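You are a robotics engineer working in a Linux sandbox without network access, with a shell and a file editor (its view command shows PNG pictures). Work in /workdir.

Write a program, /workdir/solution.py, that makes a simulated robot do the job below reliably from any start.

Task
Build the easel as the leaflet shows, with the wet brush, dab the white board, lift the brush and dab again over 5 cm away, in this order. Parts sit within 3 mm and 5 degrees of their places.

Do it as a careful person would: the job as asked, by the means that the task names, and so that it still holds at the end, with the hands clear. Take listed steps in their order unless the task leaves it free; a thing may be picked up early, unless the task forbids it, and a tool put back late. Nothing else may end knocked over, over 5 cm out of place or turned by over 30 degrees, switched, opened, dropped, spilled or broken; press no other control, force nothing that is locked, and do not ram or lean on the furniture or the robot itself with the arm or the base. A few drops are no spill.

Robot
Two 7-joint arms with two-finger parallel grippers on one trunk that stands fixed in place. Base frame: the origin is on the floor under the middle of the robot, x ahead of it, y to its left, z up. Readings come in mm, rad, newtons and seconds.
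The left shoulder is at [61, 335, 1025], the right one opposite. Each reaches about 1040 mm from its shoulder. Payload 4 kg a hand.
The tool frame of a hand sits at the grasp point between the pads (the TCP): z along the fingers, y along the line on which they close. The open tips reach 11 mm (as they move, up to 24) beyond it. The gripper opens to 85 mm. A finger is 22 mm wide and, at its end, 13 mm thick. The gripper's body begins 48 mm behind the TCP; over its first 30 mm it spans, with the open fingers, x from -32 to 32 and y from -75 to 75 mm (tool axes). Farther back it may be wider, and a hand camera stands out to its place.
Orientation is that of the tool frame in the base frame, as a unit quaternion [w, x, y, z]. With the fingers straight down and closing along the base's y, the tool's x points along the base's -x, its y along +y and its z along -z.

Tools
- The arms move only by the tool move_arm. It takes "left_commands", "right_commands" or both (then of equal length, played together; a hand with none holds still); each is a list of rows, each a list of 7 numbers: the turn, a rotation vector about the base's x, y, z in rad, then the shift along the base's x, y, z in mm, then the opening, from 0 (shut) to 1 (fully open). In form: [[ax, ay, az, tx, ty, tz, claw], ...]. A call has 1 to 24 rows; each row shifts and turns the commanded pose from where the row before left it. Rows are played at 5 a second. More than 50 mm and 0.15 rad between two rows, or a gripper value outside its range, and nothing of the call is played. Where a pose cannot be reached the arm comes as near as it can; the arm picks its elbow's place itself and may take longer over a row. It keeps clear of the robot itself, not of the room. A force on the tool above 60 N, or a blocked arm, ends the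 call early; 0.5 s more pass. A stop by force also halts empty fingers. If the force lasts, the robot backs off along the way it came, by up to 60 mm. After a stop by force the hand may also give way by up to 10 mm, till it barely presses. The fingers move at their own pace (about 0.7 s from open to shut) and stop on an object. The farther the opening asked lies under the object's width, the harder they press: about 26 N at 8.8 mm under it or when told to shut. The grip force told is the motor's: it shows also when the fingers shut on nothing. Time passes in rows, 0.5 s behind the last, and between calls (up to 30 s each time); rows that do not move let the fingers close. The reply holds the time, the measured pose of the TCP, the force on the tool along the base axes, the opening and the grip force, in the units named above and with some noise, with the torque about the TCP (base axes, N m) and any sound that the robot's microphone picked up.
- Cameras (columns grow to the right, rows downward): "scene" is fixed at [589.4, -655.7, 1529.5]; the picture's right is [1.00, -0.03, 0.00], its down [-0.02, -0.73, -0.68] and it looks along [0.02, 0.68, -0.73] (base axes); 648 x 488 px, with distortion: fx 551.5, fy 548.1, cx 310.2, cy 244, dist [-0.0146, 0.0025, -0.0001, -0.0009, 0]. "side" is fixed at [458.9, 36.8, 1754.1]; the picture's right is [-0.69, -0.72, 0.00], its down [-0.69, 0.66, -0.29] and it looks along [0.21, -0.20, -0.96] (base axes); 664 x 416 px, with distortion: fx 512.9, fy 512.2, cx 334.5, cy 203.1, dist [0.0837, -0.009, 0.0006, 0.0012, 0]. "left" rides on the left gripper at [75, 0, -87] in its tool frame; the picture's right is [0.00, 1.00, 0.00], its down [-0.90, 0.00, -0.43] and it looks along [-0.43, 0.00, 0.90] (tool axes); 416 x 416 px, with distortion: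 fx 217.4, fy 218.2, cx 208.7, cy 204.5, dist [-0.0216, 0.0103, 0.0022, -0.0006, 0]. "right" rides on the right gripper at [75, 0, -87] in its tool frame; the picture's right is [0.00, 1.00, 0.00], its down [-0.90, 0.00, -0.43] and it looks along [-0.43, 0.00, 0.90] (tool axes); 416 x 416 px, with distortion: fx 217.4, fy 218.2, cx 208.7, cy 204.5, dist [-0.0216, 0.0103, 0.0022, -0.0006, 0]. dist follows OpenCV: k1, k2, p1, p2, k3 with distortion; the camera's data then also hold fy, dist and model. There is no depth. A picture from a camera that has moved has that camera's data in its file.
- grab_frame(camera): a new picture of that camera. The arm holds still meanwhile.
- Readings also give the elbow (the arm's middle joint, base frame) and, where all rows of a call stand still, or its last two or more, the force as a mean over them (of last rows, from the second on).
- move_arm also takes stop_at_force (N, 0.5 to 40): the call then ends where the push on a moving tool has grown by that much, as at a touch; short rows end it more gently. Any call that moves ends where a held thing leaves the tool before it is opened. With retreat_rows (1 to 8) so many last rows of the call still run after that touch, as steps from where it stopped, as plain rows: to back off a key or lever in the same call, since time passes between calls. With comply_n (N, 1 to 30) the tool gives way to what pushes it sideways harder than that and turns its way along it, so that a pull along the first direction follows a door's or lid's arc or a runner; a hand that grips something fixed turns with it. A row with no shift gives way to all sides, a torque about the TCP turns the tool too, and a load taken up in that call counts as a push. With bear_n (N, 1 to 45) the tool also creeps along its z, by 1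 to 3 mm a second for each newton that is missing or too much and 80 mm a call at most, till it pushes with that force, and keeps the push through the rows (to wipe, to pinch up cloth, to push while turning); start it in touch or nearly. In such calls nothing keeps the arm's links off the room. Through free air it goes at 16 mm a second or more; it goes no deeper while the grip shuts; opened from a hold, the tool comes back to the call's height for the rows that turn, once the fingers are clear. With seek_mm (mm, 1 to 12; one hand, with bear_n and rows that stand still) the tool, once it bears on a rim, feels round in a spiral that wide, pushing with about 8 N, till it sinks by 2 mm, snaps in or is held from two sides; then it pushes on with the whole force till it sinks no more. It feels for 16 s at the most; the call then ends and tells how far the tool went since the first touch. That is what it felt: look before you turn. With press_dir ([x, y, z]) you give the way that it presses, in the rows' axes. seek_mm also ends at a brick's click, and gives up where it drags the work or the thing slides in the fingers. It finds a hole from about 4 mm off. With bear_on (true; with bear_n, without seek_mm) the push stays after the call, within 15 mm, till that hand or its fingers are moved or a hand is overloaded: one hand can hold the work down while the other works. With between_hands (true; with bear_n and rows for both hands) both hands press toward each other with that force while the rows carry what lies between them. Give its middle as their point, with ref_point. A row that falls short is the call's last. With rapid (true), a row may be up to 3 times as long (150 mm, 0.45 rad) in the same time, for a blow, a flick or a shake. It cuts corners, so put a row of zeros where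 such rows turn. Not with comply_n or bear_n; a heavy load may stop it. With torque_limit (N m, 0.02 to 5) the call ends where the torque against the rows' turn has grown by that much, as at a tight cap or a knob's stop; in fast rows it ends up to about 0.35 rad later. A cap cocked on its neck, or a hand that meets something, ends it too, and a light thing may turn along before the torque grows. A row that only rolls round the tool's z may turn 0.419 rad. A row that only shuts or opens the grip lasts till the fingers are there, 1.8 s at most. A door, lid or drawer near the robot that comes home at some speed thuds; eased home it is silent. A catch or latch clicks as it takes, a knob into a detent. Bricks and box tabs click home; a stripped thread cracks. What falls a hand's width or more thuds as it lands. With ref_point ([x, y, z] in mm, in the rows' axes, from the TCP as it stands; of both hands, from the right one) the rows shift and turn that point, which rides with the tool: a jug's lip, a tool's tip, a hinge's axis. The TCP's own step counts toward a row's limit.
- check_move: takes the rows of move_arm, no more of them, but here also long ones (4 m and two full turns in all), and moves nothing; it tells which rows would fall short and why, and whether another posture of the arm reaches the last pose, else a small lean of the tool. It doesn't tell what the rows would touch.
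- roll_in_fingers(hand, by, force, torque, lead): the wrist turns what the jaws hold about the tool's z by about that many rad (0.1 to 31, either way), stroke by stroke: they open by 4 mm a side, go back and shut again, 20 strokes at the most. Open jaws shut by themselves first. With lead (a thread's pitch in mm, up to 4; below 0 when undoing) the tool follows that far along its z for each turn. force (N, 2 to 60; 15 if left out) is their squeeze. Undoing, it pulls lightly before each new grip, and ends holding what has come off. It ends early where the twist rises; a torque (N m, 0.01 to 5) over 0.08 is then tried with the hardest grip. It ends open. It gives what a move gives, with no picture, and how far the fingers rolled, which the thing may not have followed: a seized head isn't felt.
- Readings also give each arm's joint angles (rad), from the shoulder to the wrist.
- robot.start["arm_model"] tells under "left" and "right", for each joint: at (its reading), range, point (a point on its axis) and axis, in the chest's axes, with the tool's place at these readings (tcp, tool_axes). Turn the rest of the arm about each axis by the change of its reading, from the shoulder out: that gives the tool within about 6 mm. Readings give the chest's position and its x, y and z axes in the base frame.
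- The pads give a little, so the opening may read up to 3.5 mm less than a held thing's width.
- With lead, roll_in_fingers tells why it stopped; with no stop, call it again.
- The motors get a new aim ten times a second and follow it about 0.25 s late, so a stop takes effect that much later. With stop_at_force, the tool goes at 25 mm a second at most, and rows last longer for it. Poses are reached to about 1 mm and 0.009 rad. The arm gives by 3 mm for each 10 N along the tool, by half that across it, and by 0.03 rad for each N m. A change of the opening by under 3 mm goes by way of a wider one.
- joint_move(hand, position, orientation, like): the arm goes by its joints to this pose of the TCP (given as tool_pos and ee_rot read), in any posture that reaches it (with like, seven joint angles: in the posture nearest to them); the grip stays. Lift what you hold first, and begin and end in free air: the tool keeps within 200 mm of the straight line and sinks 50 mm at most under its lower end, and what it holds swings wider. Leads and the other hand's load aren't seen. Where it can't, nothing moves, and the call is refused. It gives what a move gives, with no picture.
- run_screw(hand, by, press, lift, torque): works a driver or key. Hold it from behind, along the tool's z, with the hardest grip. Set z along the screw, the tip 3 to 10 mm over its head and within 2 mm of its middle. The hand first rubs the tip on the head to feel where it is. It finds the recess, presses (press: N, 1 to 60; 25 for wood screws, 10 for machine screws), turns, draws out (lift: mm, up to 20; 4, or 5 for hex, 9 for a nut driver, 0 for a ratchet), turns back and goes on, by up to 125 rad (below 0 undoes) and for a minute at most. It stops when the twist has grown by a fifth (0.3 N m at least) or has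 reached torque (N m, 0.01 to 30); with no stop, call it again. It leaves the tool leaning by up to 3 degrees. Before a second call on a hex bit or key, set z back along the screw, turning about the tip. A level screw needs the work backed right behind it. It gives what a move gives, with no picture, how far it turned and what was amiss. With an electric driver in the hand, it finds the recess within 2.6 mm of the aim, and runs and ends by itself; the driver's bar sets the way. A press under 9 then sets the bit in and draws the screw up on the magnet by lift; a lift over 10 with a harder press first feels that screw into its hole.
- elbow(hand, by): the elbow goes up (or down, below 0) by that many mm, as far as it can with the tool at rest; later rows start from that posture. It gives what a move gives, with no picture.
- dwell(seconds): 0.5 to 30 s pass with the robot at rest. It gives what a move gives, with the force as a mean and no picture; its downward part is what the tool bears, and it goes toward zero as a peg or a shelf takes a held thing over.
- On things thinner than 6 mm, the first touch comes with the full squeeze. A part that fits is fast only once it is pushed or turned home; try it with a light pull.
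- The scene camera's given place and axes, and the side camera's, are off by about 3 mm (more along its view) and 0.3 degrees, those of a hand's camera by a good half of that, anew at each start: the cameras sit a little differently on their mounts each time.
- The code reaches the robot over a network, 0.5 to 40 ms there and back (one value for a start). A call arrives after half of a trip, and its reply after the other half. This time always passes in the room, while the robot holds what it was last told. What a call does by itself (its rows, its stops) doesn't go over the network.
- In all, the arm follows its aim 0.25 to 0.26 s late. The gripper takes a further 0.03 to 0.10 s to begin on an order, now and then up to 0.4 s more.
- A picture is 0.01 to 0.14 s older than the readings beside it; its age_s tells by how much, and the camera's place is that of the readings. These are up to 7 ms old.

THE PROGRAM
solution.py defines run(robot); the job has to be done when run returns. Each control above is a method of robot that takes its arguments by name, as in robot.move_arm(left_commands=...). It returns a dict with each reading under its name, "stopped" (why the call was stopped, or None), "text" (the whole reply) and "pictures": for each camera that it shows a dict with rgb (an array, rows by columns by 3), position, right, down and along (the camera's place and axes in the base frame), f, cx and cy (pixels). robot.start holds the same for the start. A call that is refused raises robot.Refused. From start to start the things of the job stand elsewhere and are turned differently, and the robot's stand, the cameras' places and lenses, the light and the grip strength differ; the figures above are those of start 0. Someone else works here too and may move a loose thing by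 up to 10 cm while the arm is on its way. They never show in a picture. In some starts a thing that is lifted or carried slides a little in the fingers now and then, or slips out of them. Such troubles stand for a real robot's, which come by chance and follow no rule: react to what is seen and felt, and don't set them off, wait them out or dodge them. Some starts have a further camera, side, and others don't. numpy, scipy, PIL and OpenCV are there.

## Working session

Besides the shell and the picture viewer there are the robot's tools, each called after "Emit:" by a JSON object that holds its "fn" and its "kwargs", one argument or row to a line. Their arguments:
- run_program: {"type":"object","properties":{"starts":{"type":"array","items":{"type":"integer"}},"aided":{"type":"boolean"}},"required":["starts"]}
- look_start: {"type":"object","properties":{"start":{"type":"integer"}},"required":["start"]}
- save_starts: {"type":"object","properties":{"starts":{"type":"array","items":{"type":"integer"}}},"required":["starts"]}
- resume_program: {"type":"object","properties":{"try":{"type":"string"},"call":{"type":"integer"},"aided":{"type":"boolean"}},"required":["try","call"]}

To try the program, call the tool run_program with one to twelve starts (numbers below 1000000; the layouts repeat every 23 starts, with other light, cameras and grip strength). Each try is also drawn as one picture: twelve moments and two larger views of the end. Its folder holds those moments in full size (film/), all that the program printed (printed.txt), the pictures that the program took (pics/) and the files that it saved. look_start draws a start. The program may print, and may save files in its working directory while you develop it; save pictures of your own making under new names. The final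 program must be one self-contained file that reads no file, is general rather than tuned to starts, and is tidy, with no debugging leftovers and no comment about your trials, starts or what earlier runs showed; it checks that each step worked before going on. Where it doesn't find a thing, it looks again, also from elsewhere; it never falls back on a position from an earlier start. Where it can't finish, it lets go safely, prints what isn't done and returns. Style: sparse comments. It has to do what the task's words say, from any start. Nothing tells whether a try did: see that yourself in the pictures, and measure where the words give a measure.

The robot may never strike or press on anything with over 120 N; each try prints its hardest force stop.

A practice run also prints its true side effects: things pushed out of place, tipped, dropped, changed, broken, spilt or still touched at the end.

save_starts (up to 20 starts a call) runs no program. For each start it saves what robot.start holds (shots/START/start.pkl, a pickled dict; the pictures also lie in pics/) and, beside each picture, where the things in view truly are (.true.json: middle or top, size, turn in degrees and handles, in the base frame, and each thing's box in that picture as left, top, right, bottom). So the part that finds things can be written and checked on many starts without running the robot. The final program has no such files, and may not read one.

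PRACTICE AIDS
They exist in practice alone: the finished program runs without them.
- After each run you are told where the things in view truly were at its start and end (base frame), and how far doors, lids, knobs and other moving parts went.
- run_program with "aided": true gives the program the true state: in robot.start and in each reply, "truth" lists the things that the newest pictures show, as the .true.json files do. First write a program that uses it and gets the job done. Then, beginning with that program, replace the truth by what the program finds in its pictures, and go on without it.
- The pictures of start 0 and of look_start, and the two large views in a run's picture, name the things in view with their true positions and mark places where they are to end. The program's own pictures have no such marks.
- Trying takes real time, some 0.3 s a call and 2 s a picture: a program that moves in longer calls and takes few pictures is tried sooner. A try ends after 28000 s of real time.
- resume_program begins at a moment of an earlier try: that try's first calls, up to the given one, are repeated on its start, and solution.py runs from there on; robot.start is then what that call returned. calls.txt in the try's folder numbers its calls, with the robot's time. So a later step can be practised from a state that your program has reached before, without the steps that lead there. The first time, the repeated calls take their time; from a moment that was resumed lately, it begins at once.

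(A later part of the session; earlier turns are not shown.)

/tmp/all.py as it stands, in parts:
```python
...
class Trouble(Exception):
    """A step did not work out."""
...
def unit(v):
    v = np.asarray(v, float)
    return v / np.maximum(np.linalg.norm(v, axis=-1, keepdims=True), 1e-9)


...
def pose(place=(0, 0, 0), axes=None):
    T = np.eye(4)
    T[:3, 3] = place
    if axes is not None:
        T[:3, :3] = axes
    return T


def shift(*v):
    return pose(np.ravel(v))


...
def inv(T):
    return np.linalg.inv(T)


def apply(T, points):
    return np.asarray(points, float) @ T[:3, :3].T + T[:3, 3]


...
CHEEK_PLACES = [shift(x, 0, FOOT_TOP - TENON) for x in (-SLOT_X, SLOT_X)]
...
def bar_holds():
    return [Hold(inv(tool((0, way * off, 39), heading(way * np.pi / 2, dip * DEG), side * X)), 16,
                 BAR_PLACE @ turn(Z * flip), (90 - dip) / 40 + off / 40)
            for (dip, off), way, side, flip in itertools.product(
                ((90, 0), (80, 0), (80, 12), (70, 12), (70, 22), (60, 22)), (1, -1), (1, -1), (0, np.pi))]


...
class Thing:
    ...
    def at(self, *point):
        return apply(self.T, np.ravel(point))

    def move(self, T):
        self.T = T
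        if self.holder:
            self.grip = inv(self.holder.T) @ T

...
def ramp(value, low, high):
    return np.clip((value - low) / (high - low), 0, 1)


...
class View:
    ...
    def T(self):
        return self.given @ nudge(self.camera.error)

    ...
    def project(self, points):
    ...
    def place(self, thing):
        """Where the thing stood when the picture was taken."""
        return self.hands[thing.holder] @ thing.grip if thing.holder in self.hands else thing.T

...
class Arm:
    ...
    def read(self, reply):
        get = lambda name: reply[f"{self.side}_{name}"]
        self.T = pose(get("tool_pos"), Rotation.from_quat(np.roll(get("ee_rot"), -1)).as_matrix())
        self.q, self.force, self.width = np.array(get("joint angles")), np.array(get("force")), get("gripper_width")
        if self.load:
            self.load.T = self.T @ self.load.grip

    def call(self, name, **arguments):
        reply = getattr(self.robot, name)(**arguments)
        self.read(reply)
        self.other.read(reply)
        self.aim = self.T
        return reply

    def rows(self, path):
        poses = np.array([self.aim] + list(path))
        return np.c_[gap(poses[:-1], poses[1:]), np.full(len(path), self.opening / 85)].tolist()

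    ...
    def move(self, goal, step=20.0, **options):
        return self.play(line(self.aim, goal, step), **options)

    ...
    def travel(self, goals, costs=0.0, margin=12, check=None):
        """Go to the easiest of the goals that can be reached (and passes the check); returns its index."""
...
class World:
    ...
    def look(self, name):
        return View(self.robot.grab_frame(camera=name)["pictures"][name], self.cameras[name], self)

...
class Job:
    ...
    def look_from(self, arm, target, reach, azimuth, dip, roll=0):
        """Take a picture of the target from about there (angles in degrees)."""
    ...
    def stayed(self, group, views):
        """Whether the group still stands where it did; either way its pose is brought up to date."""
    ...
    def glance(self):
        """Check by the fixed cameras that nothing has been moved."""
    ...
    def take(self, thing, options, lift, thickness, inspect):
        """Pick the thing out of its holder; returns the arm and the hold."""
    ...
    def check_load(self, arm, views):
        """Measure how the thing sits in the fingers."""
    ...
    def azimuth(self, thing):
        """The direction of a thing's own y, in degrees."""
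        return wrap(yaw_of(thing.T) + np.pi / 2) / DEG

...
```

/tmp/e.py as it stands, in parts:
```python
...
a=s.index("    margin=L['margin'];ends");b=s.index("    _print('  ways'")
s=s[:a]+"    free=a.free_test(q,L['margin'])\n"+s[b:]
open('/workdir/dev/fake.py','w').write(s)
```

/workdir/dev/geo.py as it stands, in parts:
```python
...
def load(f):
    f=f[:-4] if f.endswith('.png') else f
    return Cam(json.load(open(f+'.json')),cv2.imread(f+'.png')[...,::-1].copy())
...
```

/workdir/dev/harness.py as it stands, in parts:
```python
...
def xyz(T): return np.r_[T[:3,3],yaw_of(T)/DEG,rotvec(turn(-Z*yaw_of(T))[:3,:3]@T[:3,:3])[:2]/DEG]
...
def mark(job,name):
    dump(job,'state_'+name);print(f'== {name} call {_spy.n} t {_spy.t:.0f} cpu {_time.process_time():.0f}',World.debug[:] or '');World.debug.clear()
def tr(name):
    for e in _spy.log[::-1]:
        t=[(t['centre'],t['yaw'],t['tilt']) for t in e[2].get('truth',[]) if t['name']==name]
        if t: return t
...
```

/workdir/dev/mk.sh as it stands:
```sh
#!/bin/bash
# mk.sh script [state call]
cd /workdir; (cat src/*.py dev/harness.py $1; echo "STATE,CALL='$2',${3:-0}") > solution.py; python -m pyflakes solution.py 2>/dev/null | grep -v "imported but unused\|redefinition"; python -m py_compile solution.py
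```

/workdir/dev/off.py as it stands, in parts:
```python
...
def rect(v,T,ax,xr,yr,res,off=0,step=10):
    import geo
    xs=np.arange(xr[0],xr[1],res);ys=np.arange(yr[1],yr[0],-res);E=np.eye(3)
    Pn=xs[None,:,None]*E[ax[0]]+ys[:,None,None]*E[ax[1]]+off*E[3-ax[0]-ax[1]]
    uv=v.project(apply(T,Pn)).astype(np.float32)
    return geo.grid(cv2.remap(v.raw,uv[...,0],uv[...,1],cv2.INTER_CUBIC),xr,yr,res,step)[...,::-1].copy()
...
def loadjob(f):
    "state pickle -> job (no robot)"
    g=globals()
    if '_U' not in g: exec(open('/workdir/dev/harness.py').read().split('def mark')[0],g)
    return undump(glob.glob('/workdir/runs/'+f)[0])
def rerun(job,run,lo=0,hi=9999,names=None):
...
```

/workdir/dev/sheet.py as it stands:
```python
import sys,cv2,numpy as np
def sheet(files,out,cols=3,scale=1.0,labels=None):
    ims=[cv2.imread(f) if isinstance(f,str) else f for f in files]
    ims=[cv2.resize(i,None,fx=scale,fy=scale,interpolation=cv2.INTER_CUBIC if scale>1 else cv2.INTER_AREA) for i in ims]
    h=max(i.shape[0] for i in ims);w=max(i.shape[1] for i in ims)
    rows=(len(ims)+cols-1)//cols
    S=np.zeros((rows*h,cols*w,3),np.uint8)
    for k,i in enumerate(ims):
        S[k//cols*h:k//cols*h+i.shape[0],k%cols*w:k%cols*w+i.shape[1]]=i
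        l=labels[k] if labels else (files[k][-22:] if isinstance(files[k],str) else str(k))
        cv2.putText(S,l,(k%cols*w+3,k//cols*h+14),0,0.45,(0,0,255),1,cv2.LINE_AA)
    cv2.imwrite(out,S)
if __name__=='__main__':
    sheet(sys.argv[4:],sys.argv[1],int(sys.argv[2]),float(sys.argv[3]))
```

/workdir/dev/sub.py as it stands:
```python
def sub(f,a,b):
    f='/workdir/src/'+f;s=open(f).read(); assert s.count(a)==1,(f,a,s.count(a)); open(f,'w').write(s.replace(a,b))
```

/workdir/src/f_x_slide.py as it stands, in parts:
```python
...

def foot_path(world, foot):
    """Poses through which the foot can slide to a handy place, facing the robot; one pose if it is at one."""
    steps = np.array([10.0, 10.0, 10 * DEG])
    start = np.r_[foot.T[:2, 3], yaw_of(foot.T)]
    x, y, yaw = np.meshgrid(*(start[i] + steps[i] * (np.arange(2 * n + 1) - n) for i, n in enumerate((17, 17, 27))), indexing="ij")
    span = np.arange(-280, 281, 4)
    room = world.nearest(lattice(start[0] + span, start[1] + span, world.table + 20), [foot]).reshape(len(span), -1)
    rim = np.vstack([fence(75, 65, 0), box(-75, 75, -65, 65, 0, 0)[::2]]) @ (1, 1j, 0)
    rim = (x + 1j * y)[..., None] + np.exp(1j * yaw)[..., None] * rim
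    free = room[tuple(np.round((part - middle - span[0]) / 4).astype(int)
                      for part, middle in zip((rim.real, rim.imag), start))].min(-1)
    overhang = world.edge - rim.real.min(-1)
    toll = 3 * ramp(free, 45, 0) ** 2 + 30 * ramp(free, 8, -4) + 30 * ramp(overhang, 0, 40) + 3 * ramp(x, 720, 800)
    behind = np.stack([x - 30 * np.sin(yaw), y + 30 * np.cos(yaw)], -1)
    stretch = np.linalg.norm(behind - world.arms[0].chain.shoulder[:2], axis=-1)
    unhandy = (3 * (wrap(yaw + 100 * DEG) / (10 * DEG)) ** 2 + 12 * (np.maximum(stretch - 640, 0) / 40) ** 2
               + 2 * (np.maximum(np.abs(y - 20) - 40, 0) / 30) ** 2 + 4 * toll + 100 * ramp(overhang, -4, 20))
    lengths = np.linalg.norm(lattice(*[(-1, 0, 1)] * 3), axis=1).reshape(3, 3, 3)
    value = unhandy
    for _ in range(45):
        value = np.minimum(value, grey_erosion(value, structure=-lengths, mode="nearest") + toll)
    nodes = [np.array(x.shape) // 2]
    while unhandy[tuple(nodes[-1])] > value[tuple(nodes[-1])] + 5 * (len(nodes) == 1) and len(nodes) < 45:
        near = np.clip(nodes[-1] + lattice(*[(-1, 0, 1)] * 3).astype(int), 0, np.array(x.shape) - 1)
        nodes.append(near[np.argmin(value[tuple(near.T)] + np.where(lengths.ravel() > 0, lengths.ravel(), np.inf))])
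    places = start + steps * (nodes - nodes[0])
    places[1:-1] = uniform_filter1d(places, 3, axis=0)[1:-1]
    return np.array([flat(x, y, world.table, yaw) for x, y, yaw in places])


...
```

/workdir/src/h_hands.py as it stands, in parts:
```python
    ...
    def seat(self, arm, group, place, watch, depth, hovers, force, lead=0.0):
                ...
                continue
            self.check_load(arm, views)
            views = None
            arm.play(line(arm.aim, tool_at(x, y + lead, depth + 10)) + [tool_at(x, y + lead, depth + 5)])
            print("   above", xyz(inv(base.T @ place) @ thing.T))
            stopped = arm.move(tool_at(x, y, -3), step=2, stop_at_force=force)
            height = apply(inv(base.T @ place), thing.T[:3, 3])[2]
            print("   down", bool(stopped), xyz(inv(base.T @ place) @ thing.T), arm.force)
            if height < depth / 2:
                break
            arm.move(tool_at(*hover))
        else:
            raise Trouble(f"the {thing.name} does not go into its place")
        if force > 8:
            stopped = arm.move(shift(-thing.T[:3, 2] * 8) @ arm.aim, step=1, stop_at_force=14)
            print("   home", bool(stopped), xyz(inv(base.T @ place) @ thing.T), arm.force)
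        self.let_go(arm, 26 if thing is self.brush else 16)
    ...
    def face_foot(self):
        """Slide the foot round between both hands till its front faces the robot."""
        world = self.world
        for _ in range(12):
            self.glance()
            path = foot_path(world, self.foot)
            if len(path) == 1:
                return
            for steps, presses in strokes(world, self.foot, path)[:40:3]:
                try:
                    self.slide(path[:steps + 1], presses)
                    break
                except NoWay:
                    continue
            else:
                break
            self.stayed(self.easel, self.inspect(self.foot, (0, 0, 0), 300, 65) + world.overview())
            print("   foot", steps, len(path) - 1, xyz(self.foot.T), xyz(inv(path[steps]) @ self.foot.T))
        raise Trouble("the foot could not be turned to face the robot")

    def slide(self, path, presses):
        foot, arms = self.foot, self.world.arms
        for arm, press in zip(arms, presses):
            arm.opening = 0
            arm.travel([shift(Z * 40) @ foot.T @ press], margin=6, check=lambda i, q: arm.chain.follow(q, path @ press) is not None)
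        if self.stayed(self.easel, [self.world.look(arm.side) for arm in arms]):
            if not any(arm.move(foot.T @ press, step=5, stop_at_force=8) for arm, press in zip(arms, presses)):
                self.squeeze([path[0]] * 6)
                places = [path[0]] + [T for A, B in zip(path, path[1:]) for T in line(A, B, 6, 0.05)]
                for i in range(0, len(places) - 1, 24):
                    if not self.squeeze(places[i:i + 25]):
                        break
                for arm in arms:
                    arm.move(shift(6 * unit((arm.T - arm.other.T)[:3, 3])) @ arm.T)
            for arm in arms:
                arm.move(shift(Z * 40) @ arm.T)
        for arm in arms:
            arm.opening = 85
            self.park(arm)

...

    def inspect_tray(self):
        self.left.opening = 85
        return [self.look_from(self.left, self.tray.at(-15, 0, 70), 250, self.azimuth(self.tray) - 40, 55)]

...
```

```bash
cd /workdir && cat > /tmp/t.py <<'EOF'
exec(open('/workdir/dev/off.py').read())
log=pickle.load(open(glob.glob('/workdir/runs/024*')[0]+'/log.pkl','rb'))
def TT(r,s): return pose(r[s+'_tool_pos'],Rotation.from_quat(np.roll(r[s+'_ee_rot'],-1)).as_matrix())
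n=0
for i,(c,k,r) in enumerate(log):
    if k.get('between_hands'):
        n+=1
        if n>6: break
        for j in ([i-1,i] if n%2 else [i,i+1,i+2,i+3,i+4]):
            c,k,r=log[j];rows=np.array(k.get('left_commands',k.get('right_commands')))
            print(j,list(k)[:2],len(rows),rows.sum(0)[:6],'L',apply(TT(r,'left'),(0,0,20)),'R',apply(TT(r,'right'),(0,0,20)),r['left_force'],r['right_force'])
        if n%2: print(TT(r,'left')[:3,:3].T.ravel(),TT(r,'right')[:3,:3].T.ravel())
        else: print(log[i][2]['text'][:600])
    for t in r.get('truth',[]):
        if t['name']=='easel foot' and n in(0,2,4) and 55<i: print('   ',i,t['centre'],t['yaw'])
EOF
python /tmp/t.py | cut -c1-330
```

```text
    56 [641.0, 61.0, 752.0] -105.0
    57 [641.0, 61.0, 752.0] -105.0
    58 [641.0, 61.0, 752.0] -105.0
58 ['right_commands', 'stop_at_force'] 9 [  0.    -0.01  -0.    -0.26  -0.02 -39.88] L [667.45 150.53 752.08] R [616.24 -26.93 748.83] [0.6, -0.8, -0.4] [0.0, -0.5, -0.2]
59 ['left_commands', 'right_commands'] 5 [0. 0. 0. 0. 0. 0.] L [666.3  144.33 752.58] R [618.05 -21.11 749.11] [3.0, 13.4, 0.1] [-10.5, -19.3, 6.2]
[-0.25 -0.97  0.04 -0.88  0.21 -0.42  0.4  -0.14 -0.91] [-0.28 -0.96 -0.03 -0.96  0.28  0.01  0.    0.03 -1.  ]
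60 ['left_commands', 'right_commands'] 5 [  0.     0.     0.17 -20.    10.     0.  ] L [637.32 156.76 751.55] R [619.25 -14.12 747.31] [4.4, 15.3, -1.5] [-0.3, -18.9, 1.9]
61 ['left_commands'] 2 [0.   0.   0.   0.33 5.99 0.08] L [635.33 158.37 751.31] R [618.56 -12.76 747.21] [2.3, 13.1, -1.9] [-0.6, -17.1, 0.8]
62 ['right_commands'] 2 [ 0.   -0.    0.   -0.99 -4.69 -0.18] L [634.7  157.33 751.5 ] R [616.66 -14.05 747.01] [0.9, 11.3, 0.6] [1.5, -13.3, -0.2]
63 ['left_commands'] 4 [-0.   0.  -0.  -0.6 -1.  40.2] L [633.32 155.89 789.77] R [614.74 -12.17 744.31] [0.4, 8.9, -1.6] [-1.0, -11.1, -0.4]
64 ['right_commands'] 3 [ 0.   0.   0.  -1.9  1.8 37.3] L [633.1  158.69 788.75] R [613.48 -12.12 781.51] [1.4, 12.5, -4.3] [-0.7, -12.6, -4.4]
t: 150.7
left_tool_pos: [628.8, 158.0, 769.6]
left_ee_rot: [0.138, -0.665, 0.713, -0.172]
left_force: [4.4, 15.3, -1.5]
left_moment: [0.42, 0.12, 0.14]
left_gripper_width: 0.0
left_grasp_force: 29.6
left_joint angles: [0.466, 0.801, 0.199, 1.808, -0.449, 0.117, 1.719]
left_elbow: [332.1, 196.8, 1319.1]
right_tool_pos: [619.2, -14.6, 767.3]
right_ee_rot: [0.009, -0.668, 0.744, 0.008]
right_force: [-0.3, -18.9, 1.9]
right_moment: [-0.37, 0.03, 0.02]
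right_gripper_width: 0.2
right_grasp_force: 30.7
right_joint angles: [0.742, 1.096, 0.578, 1.061, -0.593, 1.122, -1.855]
right_elbow: [340.5, -82.0,
    60 [624.0, 73.0, 786.0] -96.0
    61 [628.0, 73.0, 752.0] -96.0
    62 [627.0, 72.0, 752.0] -96.0
    63 [625.0, 72.0, 769.0] -96.0
    64 [624.0, 73.0, 786.0] -96.0
    65 [603.0, 84.0, 752.0] -88.0
    66 [603.0, 84.0, 752.0] -88.0
    67 [603.0, 84.0, 752.0] -88.0
    68 [603.0, 84.0, 752.0] -88.0
    69 [603.0, 84.0, 752.0] -88.0
    70 [603.0, 84.0, 752.0] -88.0
    71 [603.0, 84.0, 752.0] -88.0
    72 [603.0, 84.0, 752.0] -88.0
    73 [603.0, 84.0, 752.0] -88.0
    74 [603.0, 84.0, 752.0] -88.0
    75 [603.0, 84.0, 752.0] -88.0
    76 [603.0, 84.0, 752.0] -88.0
    77 [603.0, 84.0, 752.0] -88.0
    78 [603.0, 84.0, 752.0] -88.0
    79 [603.0, 84.0, 752.0] -88.0
    80 [603.0, 84.0, 752.0] -88.0
    81 [603.0, 84.0, 752.0] -88.0
    82 [603.0, 84.0, 752.0] -88.0
    83 [603.0, 84.0, 752.0] -88.0
83 ['right_commands', 'stop_at_force'] 10 [  0.    -0.    -0.    -0.37   0.46 -40.16] L [603.31 179.03 753.12] R [604.46  -8.85 748.33] [1.1, -0.3, -1.3] [0.2, -0.7, 0.6]
84 ['left_commands', 'right_commands'] 5 [0. 0. 0. 0. 0. 0.] L [603.03 170.46 752.36] R [604.07  -1.74 748.71] [-3.1, 16.6, 3.8] [-3.1, -18.1, 4.4]
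[ 0.05 -1.    0.03 -0.91 -0.06 -0.42  0.42 -0.01 -0.91] [ 0.03 -1.   -0.03 -1.   -0.03  0.01 -0.01  0.03 -1.  ]
85 ['left_commands', 'right_commands'] 5 [  0.     0.    -0.17  20.   -10.     0.  ] L [635.59 161.8  750.06] R [607.73  -7.98 745.61] [1.2, 17.8, -0.5] [-4.4, -16.2, 1.4]
86 ['left_commands'] 2 [0.   0.   0.   0.68 5.96 0.09] L [636.96 162.34 750.11] R [607.93  -7.48 745.51] [2.2, 12.4, -1.3] [-3.1, -15.5, 0.6]
87 ['right_commands'] 2 [-0.    0.   -0.   -0.51 -5.46 -0.19] L [636.28 159.65 750.28] R [607.77 -10.21 745.01] [1.7, 10.8, -1.2] [-2.1, -13.3, -0.1]
88 ['left_commands'] 4 [-0.   0.  -0.  -0.6 -2.6 40.2] L [636.6  157.41 791.44] R [607.48  -9.55 744.21] [2.0, 12.1, -1.5] [-1.7, -11.8, 0.5]
89 ['right_commands'] 3 [ 0.  -0.   0.  -0.3  0.6 39.2] L [636.78 159.52 789.83] R [607.41 -10.06 781.51] [2.6, 12.9, 0.4] [-2.4, -13.1, 0.3]
t: 192.8
left_tool_pos: [627.3, 163.3, 768.2]
left_ee_rot: [0.133, -0.65, 0.729, -0.17]
left_force: [1.2, 17.8, -0.5]
left_moment: [0.41, -0.02, 0.11]
left_gripper_width: 0.0
left_grasp_force: 32.0
left_joint angles: [0.4, 0.796, 0.131, 1.812, -0.298, 0.11, 1.648]
left_elbow: [341.1, 218.3, 1319.6]
right_tool_pos: [607.8, -8.5, 765.6]
right_ee_rot: [0.007, -0.652, 0.758, 0.011]
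right_force: [-4.4, -16.2, 1.4]
right_moment: [-0.37, 0.12, 0.09]
right_gripper_width: 0.0
right_grasp_force: 33.3
right_joint angles: [0.761, 1.087, 0.574, 1.087, -0.593, 1.11, -1.904]
right_elbow: [336.2, -77.9, 1217.
    85 [619.0, 75.0, 789.0] -98.0
    86 [620.0, 78.0, 752.0] -98.0
    87 [619.0, 75.0, 752.0] -98.0
    88 [619.0, 74.0, 772.0] -98.0
    89 [619.0, 75.0, 789.0] -98.0
    90 [601.0, 89.0, 752.0] -87.0
    91 [601.0, 89.0, 752.0] -87.0
    92 [601.0, 89.0, 752.0] -87.0
    93 [601.0, 89.0, 752.0] -87.0
    94 [601.0, 89.0, 752.0] -87.0
    95 [601.0, 89.0, 752.0] -87.0
    96 [601.0, 89.0, 752.0] -87.0
    97 [601.0, 89.0, 752.0] -87.0
    98 [601.0, 89.0, 752.0] -87.0
    99 [601.0, 89.0, 752.0] -87.0
    100 [601.0, 89.0, 752.0] -87.0
    101 [601.0, 89.0, 752.0] -87.0
    102 [601.0, 89.0, 752.0] -87.0
    103 [601.0, 89.0, 752.0] -87.0
    104 [641.0, 66.0, 752.0] -89.0
    105 [684.0, 45.0, 752.0] -85.0
    106 [684.0, 45.0, 752.0] -85.0
    107 [684.0, 45.0, 752.0] -85.0
    108 [684.0, 45.0, 752.0] -85.0
    109 [684.0, 45.0, 752.0] -85.0
    110 [684.0, 45.0, 752.0] -85.0
    111 [684.0, 45.0, 752.0] -85.0
    112 [684.0, 45.0, 752.0] -85.0
    113 [684.0, 45.0, 752.0] -85.0
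    114 [684.0, 45.0, 752.0] -85.0
    115 [684.0, 45.0, 752.0] -85.0
    116 [684.0, 45.0, 752.0] -85.0
    117 [684.0, 45.0, 752.0] -85.0
    118 [684.0, 45.0, 752.0] -85.0
    119 [684.0, 45.0, 752.0] -85.0
    120 [684.0, 45.0, 752.0] -85.0
    121 [684.0, 45.0, 752.0] -85.0
    122 [684.0, 45.0, 752.0] -85.0
    123 [684.0, 45.0, 752.0] -85.0
    124 [684.0, 45.0, 752.0] -85.0
    125 [684.0, 45.0, 752.0] -85.0
    126 [684.0, 45.0, 752.0] -85.0
    127 [684.0, 45.0, 752.0] -85.0
    128 [684.0, 45.0, 752.0] -85.0
    129 [684.0, 45.0, 752.0] -85.0
129 ['right_commands', 'stop_at_force'] 9 [ -0.     0.    -0.01  -0.5    0.01 -39.95] L [675.9  138.11 754.  ] R [690.22 -46.41 753.74] [-0.4, 0.2, 0.0] [0.8, -0.5, 0.2]
130 ['left_commands', 'right_commands'] 5 [0. 0. 0. 0. 0. 0.] L [676.07 131.   754.24] R [690.86 -40.45 753.92] [-4.1, 15.4, 3.6] [-1.6, -16.9, 2.2]
[ 0.1  -0.99  0.03 -0.9  -0.1  -0.42  0.42  0.01 -0.91] [ 0.06 -1.   -0.04 -0.91 -0.04 -0.42  0.41  0.06 -0.91]
131 ['left_commands', 'right_commands'] 16 [  0.     0.    -0.17 -70.    20.     0.  ] L [621.44 151.87 752.11] R [608.11 -19.86 753.11] [5.3, 17.6, 0.2] [1.8, -18.0, 1.7]
132 ['left_commands'] 2 [ 0.    0.    0.    0.46  5.98 -0.03] L [619.68 152.59 751.99] R [606.7  -19.23 753.3 ] [2.8, 14.2, -0.4] [-0.3, -16.9, 2.9]
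133 ['right_commands'] 2 [ 0.    0.    0.   -1.85 -5.38  0.25] L [619.35 152.62 751.98] R [606.36 -19.28 752.93] [1.6, 13.5, -0.3] [3.5, -12.7, 2.3]
134 ['left_commands'] 4 [ 0.   0.   0.  -0.3  0.  40. ] L [618.79 149.58 791.36] R [602.5  -18.51 750.05] [1.0, 9.6, -2.4] [-0.6, -12.1, -0.2]
135 ['right_commands'] 3 [ 0.    0.01  0.   -3.7   0.7  37.2 ] L [617.97 152.43 789.64] R [597.63 -18.81 784.23] [0.9, 11.8, -3.0] [-1.0, -12.7, 0.1]
t: 275.4
left_tool_pos: [613.0, 153.1, 770.2]
left_ee_rot: [0.136, -0.668, 0.711, -0.171]
left_force: [5.3, 17.6, 0.2]
left_moment: [0.37, 0.04, 0.16]
left_gripper_width: 0.1
left_grasp_force: 31.1
left_joint angles: [0.442, 0.78, 0.129, 1.848, 0.052, 0.086, 1.211]
left_elbow: [331.5, 206.6, 1324.0]
right_tool_pos: [599.6, -19.4, 771.2]
right_ee_rot: [0.156, -0.645, 0.733, -0.153]
right_force: [1.8, -18.0, 1.7]
right_moment: [-0.35, 0.01, -0.04]
right_gripper_width: 0.0
right_grasp_force: 32.0
right_joint angles: [1.087, 0.977, 0.738, 1.621, -0.742, 0.435, -1.777]
right_elbow: [226.9, -20.8, 1
```

```bash
cd /workdir && sed -e 's/np.float64//g' runs/024_start16/printed.txt | cut -c1-200 | sed -n 81,116p; python - <<'EOF'
import cv2,numpy as np
p='runs/024_start16/pics/'
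ims=[cv2.imread(p+n+'.png') for n in('444_left','445_right','449_left','450_right','461_left','462_right')]
cv2.imwrite('out/a.png',np.vstack([np.hstack(ims[::2]),np.hstack(ims[1::2])]))
EOF
```

```text
   stayed foot 0.76 [160. 208. 101. 136.] [-0.   -0.32  0.    0.11]
   load cheek 0.73 [0.13 0.14 1.39 0.02 0.38 0.26] [59. 83. 13. 14.]
   above [ 1.05  0.4  16.76  0.17 -0.01 -0.1 ]
   down False [ 0.49  0.62  1.32 -0.3   0.35 -0.07] [-1.4 -0.2  5.1]
   home True [ 0.57  0.81  1.25 -0.16  0.5  -0.01] [-0.7  0.7  0.4]
   stayed foot 0.68 [186. 244. 159. 222.  72. 149.] [-0.08  0.11  0.   -0.06]
   verify cheek 0.66 [ 0.2   0.48  0.89 -0.29  0.3   0.16]
== c1 call 331 t 624 cpu 90 [(0.92), (0.65), (0.92), (0.91)]
   slot cross bar 0.98 [ 0.01  0.17 -0.04 -0.24 -0.19  0.19]
   stayed parts tray 0.88 [137. 180.  99. 101.] [-1.28  0.23 -0.    0.22]
   hold cross bar left 4 0.0 0.0 [ 0.14  0.9  -0.12  1.09  0.13  1.17 -0.32]
   slot cross bar 0.3 [-0.75  0.38  0.04 -0.58  0.    4.38]
   stayed parts tray 0.48 [103. 150.  31.  93.] [0.45 0.33 0.   0.27]
   approach None [ 0.28 -1.01  1.56 -0.07  0.23 -0.3 ] [ 0.6 -0.2  0.8]
   width 4.7 [ 0.7 -0.3 -1.2]
   lifted None 4.7 [0.3 0.4 0.4]
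   stayed foot 0.79 [268. 306.  99. 134.  91. 137.] [-0.03 -0.01 -0.   -0.07]
   load cross bar 0.76 [ 0.63  0.02  1.37 -0.05  1.83  0.16] [52. 72. 35. 43.]
   above [ 0.72 -0.48 25.16  0.05  0.04 -0.11]
   down True [-0.42 -0.35  9.67  0.05 -0.05 -0.35] [-0.3  0.   0.4]
   home False [ 0.57 -1.46  9.68 -0.03 -0.13 -0.59] [-2.2  0.8 10.8]
   stayed foot 0.56 [235. 279.  65. 112.  79. 132.  50. 242.] [ 0.06  0.37 -0.   -0.01]
   verify cross bar 0.21 [-0.15  0.49  0.64  0.62  1.25  0.05]
== bar call 358 t 676 cpu 98 [(0.82), (0.66), (0.93), (0.91), (0.59, 0.5), (0.45, 0.21), (0.44, 0.26), (0.52, 0.61)]
   slot board 0.65 [ 0.46 -0.17 -0.04  0.03 -0.06 -0.12]
   stayed board holder 0.66 [ 62.  90. 127. 194.] [-1.81  0.28 -0.   -0.2 ]
   hold board left 29 0.3 0.0 [-0.25  1.01 -0.64  1.36 -0.49  0.38  1.41]
   slot board 0.83 [ 0.1  -0.12  0.   -0.02  0.06 -0.05]
   stayed board holder 0.83 [107. 132. 116. 139.] [ 1.14 -1.04 -0.    0.1 ]
   approach None [ 0.05 -0.78 -0.47  0.39  0.21  0.11] [-0.2  0.4  2. ]
   width 3.8 [-0.1 -0.7 -0.3]
   lifted None 3.8 [ 0.   0.2 -0.5]
   stayed foot 0.47 [160. 215.  22.  36.  72. 139.   8. 167.] [-0.08 -0.42 -0.    0.14]
   load board 0.58 [-0.03 -1.06  0.57  0.12 -0.23 -0.01] [ 41. 153.   2.  86.]
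   above [-1.75  0.21 25.52  0.36 -0.07 -0.04]
   down True [-0.98  0.6   0.51 -0.02 -0.46 -0.09] [-0.3  0.8  0.3]
```

View /workdir/out/a.png

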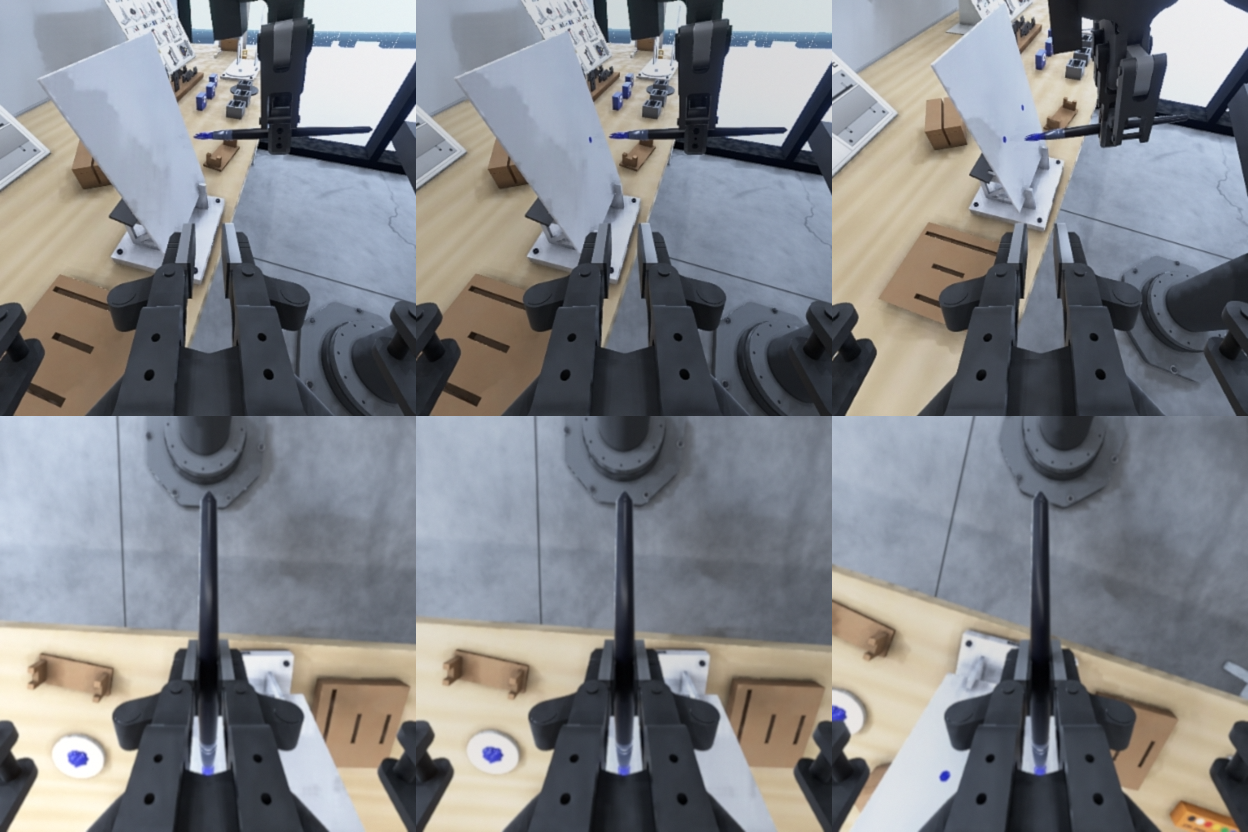

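```bash
cd /workdir && ls runs/024_start16/pics | grep png | tail -42 | head -26| tr '\n' ' '; cat > /tmp/t.py <<'EOF'
exec(open('/workdir/dev/off.py').read())
job=loadjob('024*/state_bar.pkl')
V,log=rerun(job,'024',345,358,('left','right'))
print([(v.name,v.i) for v in V])
B=job.bar
ims=[]
for v in V[-4:]:
    p=v.project(job.foot.at(0,30,80)[None])[0];a=np.clip(p-(90,70),0,(416-180,416-140)).astype(int)
    ims.append(cv2.resize(v.raw[a[1]:a[1]+140,a[0]:a[0]+180,::-1],None,fx=3.4,fy=3.4,interpolation=cv2.INTER_CUBIC))
cv2.imwrite('out/a.png',np.vstack([np.hstack(ims[:2]),np.hstack(ims[2:])]))
EOF
python /tmp/t.py; ls out | head -80 | tr '\n' ' '
```

```text
331_left.png 337_left.png 338_right.png 342_scene.png 343_side.png 346_left.png 349_left.png 357_right.png 358_left.png 365_left.png 366_right.png 369_scene.png 370_side.png 373_left.png 376_left.png 385_right.png 386_left.png 393_left.png 394_right.png 397_scene.png 398_side.png 402_right.png 408_left.png 419_right.png 420_left.png 425_left.png [('right', 348), ('left', 349), ('left', 355), ('right', 356)]
a.png b.png 
```

View /workdir/out/a.png

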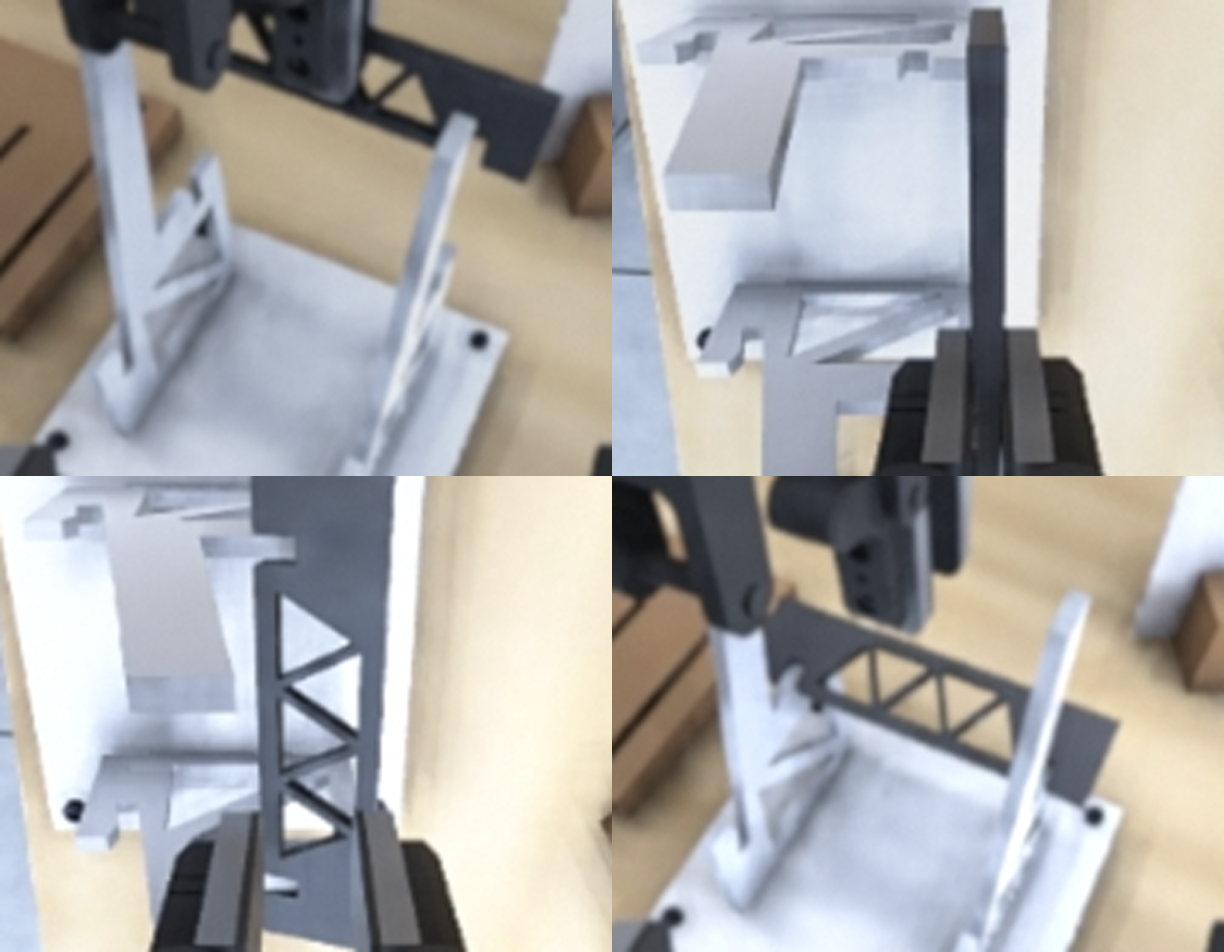

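```bash
cd /workdir && cat > /tmp/t.py <<'EOF'
exec(open('/workdir/dev/off.py').read())
job=loadjob('024*/state_bar.pkl')
V,log=rerun(job,'024',275,358,('left','right'))
print([(v.name,v.i) for v in V])
D={v.i:v for v in V}
ims=[]
for i,c in((349,1),(349,0),(348,0),(329,1),(328,1),(329,0)):
    if i not in D: continue
    v=D[i];T=job.foot.T@CHEEK_PLACES[c];s=np.sign(apply(inv(T),v.T[:3,3])[0]);print(i,c,apply(inv(T),v.T[:3,3]))
    ims.append(rect(v,T,(1,2),(0,55),(50,95),.135,off=2.5*s,step=5))
while len(ims)<6: ims.append(ims[0]*0)
cv2.imwrite('out/a.png',np.vstack([np.hstack(ims[:3]),np.hstack(ims[3:])]))
for j in range(349,356): print(j,log[j][0],log[j][2].get('stopped'),log[j][2].get('left_force'),log[j][2].get('left_moment'),[(t['name'],t['centre'],t['yaw'],t['tilt']) for t in log[j][2].get('truth',[]) if t['name'] in('cross bar',)])
print([(t['name'],t['centre'],t['yaw'],t['tilt']) for t in log[349][2].get('truth',[]) if 'easel' in t['name']])
EOF
python /tmp/t.py
```

```text
[('left', 278), ('left', 280), ('right', 289), ('left', 290), ('right', 294), ('left', 295), ('left', 301), ('right', 302), ('left', 310), ('left', 313), ('right', 321), ('left', 322), ('left', 328), ('right', 329), ('left', 336), ('left', 339), ('right', 348), ('left', 349), ('left', 355), ('right', 356)]
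349 1 [-120.06   46.57  247.94]
349 0 [-30.06  46.57 247.94]
348 0 [ 112.31 -100.48  281.69]
329 1 [153.22 -13.42 215.89]
328 1 [  0.22 -39.56 240.18]
329 0 [243.22 -13.42 215.89]
349 grab_frame None None None [('cross bar', [665.0, 88.0, 885.0], 94.0, 2)]
350 move_arm None [0.2, 0.5, -0.6] [0.0, -0.02, 0.03] [('cross bar', [649.0, 86.0, 850.0], 94.0, 0)]
351 move_arm stopped in row 13 (left hand): the force on the tool changed by as much as was asked; the commanded pose now lies on the row's line, as far along as the tool got [-0.3, 0.0, 0.4] [0.01, 0.02, 0.0] [('cross bar', [648.0, 87.0, 834.0], 94.0, 0)]
352 move_arm None [-2.2, 0.8, 10.8] [0.1, 0.08, 0.02] [('cross bar', [648.0, 85.0, 834.0], 94.0, 1)]
353 move_arm None [-0.1, -0.1, 0.2] [-0.01, -0.03, -0.02] [('cross bar', [650.0, 87.0, 833.0], 94.0, 16)]
354 move_arm None [-0.7, 0.2, -0.1] [-0.02, 0.01, 0.01] [('cross bar', [651.0, 87.0, 831.0], 94.0, 73)]
355 grab_frame None None None [('cross bar', [651.0, 87.0, 831.0], 94.0, 73)]
[('easel foot', [619.0, 85.0, 752.0], -86.0, 0), ('easel cheek', [617.0, 130.0, 828.0], -86.0, 0), ('easel cheek', [623.0, 40.0, 828.0], -86.0, 0), ('easel parts holder', [656.0, 264.0, 749.0], -88.0, 0)]
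```

View /workdir/out/a.png

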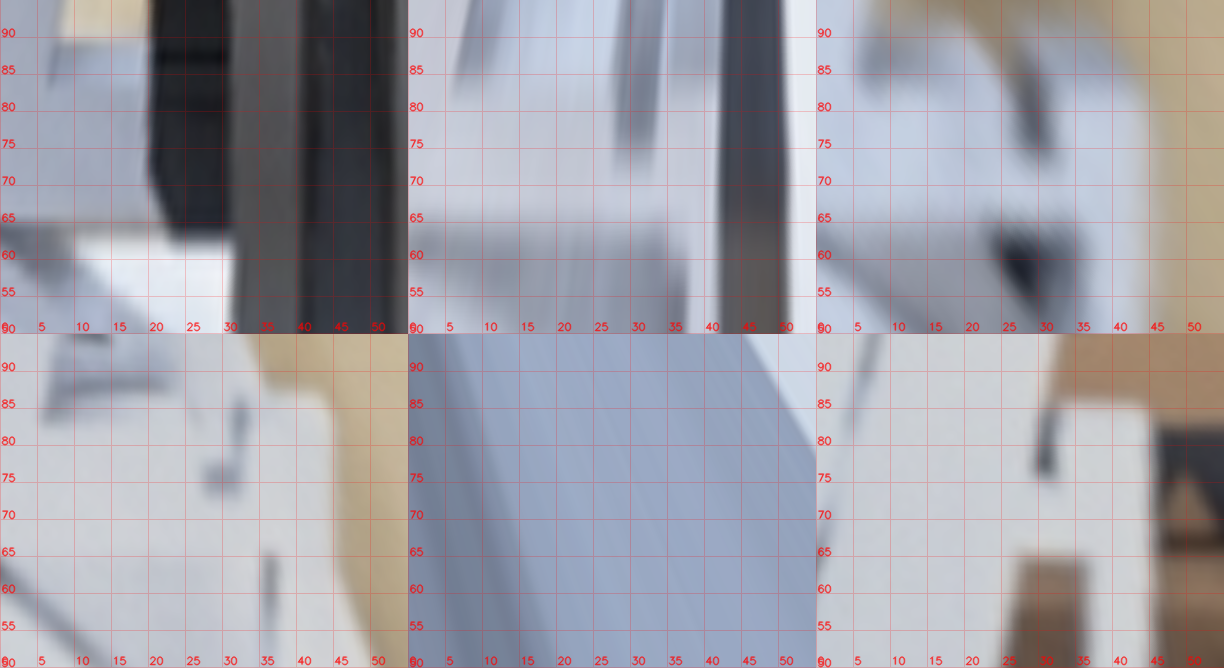

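```bash
cd /workdir && cat > /tmp/x.py <<'EOF'
def go(job):
    self=job;bar=job.bar
    self.glance()
    arm, hold = self.take(self.bar, lambda: {self.left: bar_holds()}, 30, 5, self.inspect_tray)
    def tool_at(x,y,h): return job.foot.T@shift(x,y,0)@hold.place@shift(Z*h)@inv(bar.grip)
    arm.travel([tool_at(0,16,58)],margin=3)
    views=[self.look_from(arm.other, self.bar.at(0, 0, 0), 230, self.azimuth(self.foot) + 25, 35),job.world.look('left')]
    self.stayed(self.easel,views);self.check_load(arm,views)
    job.hold=hold
    arm.move(tool_at(0,0,25));mark(job,'above')
    rel=lambda:xyz(inv(job.foot.T@shift(0,30.25,68))@bar.T@inv(hold.place)@shift(0,30.25,68))
    for x,y in [(0,y) for y in(-1.5,-1,-.5,0,.5,1,1.5,2,2.5)]+[(x,.7) for x in(-2,-1.5,-1,1,1.5,2)]:
        arm.move(tool_at(x,y,24));a=rel()
        st=arm.move(tool_at(x,y,-3),step=2,stop_at_force=9)
        print(x,y,a[:4],bool(st),rel()[:4],arm.force,tr('cross bar'),tr('easel foot'))
        arm.move(shift(Z*(24-rel()[2]))@arm.aim)
EOF
dev/mk.sh /tmp/x.py '024*/state_c1.pkl' 331
```

```text
(no output)
```

Emit:
{"fn": "resume_program", "kwargs": {
  "try": "024_start16",
  "call": 331,
  "aided": true
}}

```text
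start 16: the program ran to its end; ended at 624 s after 3 calls; force stops 0; side effects: none; picture: runs/025_start16/film.png
truly, at the start (base frame, mm): easel foot middle [641.0, 61.0, 752.0], turned -105.0 degrees; easel cheek middle [655.0, 303.0, 827.0], turned -87.0 degrees; easel cheek middle [657.0, 261.0, 827.0], turned -87.0 degrees; cross bar middle [658.0, 219.0, 764.0], turned 3.0 degrees; white board middle [831.0, -15.0, 848.0], turned -56.0 degrees; wet brush middle [604.0, -136.0, 768.0], turned -100.0 degrees; brush rest middle [604.0, -136.0, 755.0], turned -100.0 degrees; easel parts holder middle [656.0, 261.0, 749.0], turned -87.0 degrees; grey joint bracket middle [625.0, -350.0, 756.0], turned -90.0 degrees; mini canvas middle [650.0, 485.0, 748.0], turned -85.0 degrees; mixing slab middle [745.0, -145.0, 746.0], turned -90.0 degrees
truly, at the end (base frame, mm): easel foot middle [693.0, 102.0, 752.0], turned -71.0 degrees; easel cheek middle [655.0, 303.0, 827.0], turned -87.0 degrees; easel cheek middle [657.0, 261.0, 827.0], turned -87.0 degrees; cross bar middle [658.0, 219.0, 764.0], turned 3.0 degrees; white board middle [831.0, -15.0, 848.0], turned -56.0 degrees; wet brush middle [604.0, -136.0, 768.0], turned -100.0 degrees; brush rest middle [604.0, -136.0, 755.0], turned -100.0 degrees; easel parts holder middle [656.0, 261.0, 749.0], turned -87.0 degrees; mixing slab middle [745.0, -145.0, 746.0], turned -90.0 degrees; white board holder middle [831.0, -15.0, 765.0], turned -56.0 degrees; grey joint bracket middle [625.0, -435.0, 756.0], turned -90.0 degrees; arm turntable middle [640.0, -545.0, 753.0], turned -90.0 degrees; grey joint bracket middle [625.0, -350.0, 756.0], turned -90.0 degrees; blue servo middle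 [735.0, -455.0, 760.0], turned -90.0 degrees; blue servo middle [735.0, -365.0, 760.0], turned -90.0 degrees; blue servo middle [755.0, -545.0, 760.0], turned -90.0 degrees
Traceback (most recent call last):
  File "solution.py", line 1502, in run
    go(job)
    ~~^^^^^
  File "solution.py", line 1509, in go
    arm, hold = self.take(self.bar, lambda: {self.left: bar_holds()}, 30, 5, self.inspect_tray)
                ~~~~~~~~~^^^^^^^^^^^^^^^^^^^^^^^^^^^^^^^^^^^^^^^^^^^^^^^^^^^^^^^^^^^^^^^^^^^^^^
  File "solution.py", line 1223, in take
    views = inspect()
  File "solution.py", line 1374, in inspect_tray
    return [self.look_from(self.left, self.tray.at(-15, 0, 70), 250, self.azimuth(self.tray) - 40, 55)]
            ~~~~~~~~~~~~~~^^^^^^^^^^^^^^^^^^^^^^^^^^^^^^^^^^^^^^^^^^^^^^^^^^^^^^^^^^^^^^^^^^^^^^^^^^^^
  File "solution.py", line 1021, in look_from
    arm.travel(goals, costs, margin=25)
    ~~~~~~~~~~^^^^^^^^^^^^^^^^^^^^^^^^^
  File "solution.py", line 757, in travel
    stopped = self.play(found[0])
  File "solution.py", line 646, in play
    reply = self.call("move_arm", **{f"{self.side}_commands": rows[i:i + 24]}, **options)
  File "solution.py", line 632, in call
    reply = getattr(self.robot, name)(**arguments)
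  File "solution.py", line 1463, in f
    s.n+=1;r=getattr(s.r,n)(**k);s.log.append((n,k,r));s.t=r.get('t',s.t);return r
             ~~~~~~~~~~~~~~^^^^^
Refused: row 1 steps farther than a row can; nothing moved
== end call 334 t 0 cpu 3 [np.float64(0.08), (0.54, 0.54), (0.46, 0.19), (0.45, 0.23), np.float64(0.63), np.float64(0.89), np.float64(0.9)]
```

```bash
cd /workdir && cat > /tmp/e.py <<'EOF'
import sys;sys.path.insert(0,'/workdir/dev')
from sub import sub
sub('h_hands.py','''                for arm in arms:
                    arm.move(shift(6 * unit((arm.T - arm.other.T)[:3, 3])) @ arm.T)
''','''                self.part_hands()
''')
sub('h_hands.py','''    def inspect_tray(self):''','''    def part_hands(self):
        """Ease the hands apart till neither presses on the foot."""
        left, right = self.world.arms
        out = unit((left.T - right.T)[:3, 3] * (1, 1, 0))
        for _ in range(12):
            free = max(abs(arm.force @ out) for arm in (left, right)) < 2
            rows = [[[0, 0, 0, *step, 0], [0] * 7] for step in (4 * out, -4 * out)]
            left.call("move_arm", left_commands=rows[0], right_commands=rows[1])
            right.aim = right.T
            print("   part", left.force, right.force, np.linalg.norm((left.T - right.T)[:3, 3]).round(1))
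            if free:
                return
        raise Trouble("the hands do not come off the foot")

    def inspect_tray(self):''')
sub('h_hands.py','if height < depth / 2:','if height < 3.8:')
sub('f_x_slide.py','def foot_path(world, foot):','def foot_path(world, foot, keep_off, content):')
sub('f_x_slide.py','''one pose if it is at one."""''','''one pose if it is at one.

    The built easel is to keep off the points given; a place that is worse than the best by no more than content will do.
    """''')
sub('f_x_slide.py','''    lengths = ''','''    for point in keep_off:
        unhandy += 30 * ramp(np.hypot(x - point[0], y - point[1]), 96, 72)
    lengths = ''')
sub('f_x_slide.py','+ 5 * (len(nodes) == 1)','+ content * (len(nodes) == 1)')
sub('h_hands.py','''        for _ in range(12):
            self.glance()
            path = foot_path(world, self.foot)''','''        for stroke in range(12):
            self.glance()
            path = foot_path(world, self.foot, apply(self.bar.T, [(-68, 0, 0), (68, 0, 0)]), 5 + stroke)''')
EOF
python /tmp/e.py; sed -i 's/    self=job;bar=job.bar/    self=job;bar=job.bar;job.survey();mark(job,"survey");job.face_foot();mark(job,"foot")\n    for i in(0,1): job.fit_cheek(job.cheeks[i],CHEEK_PLACES[i]);mark(job,f"c{i}")/' /tmp/x.py; dev/mk.sh /tmp/x.py
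```

```text
(no output)
```

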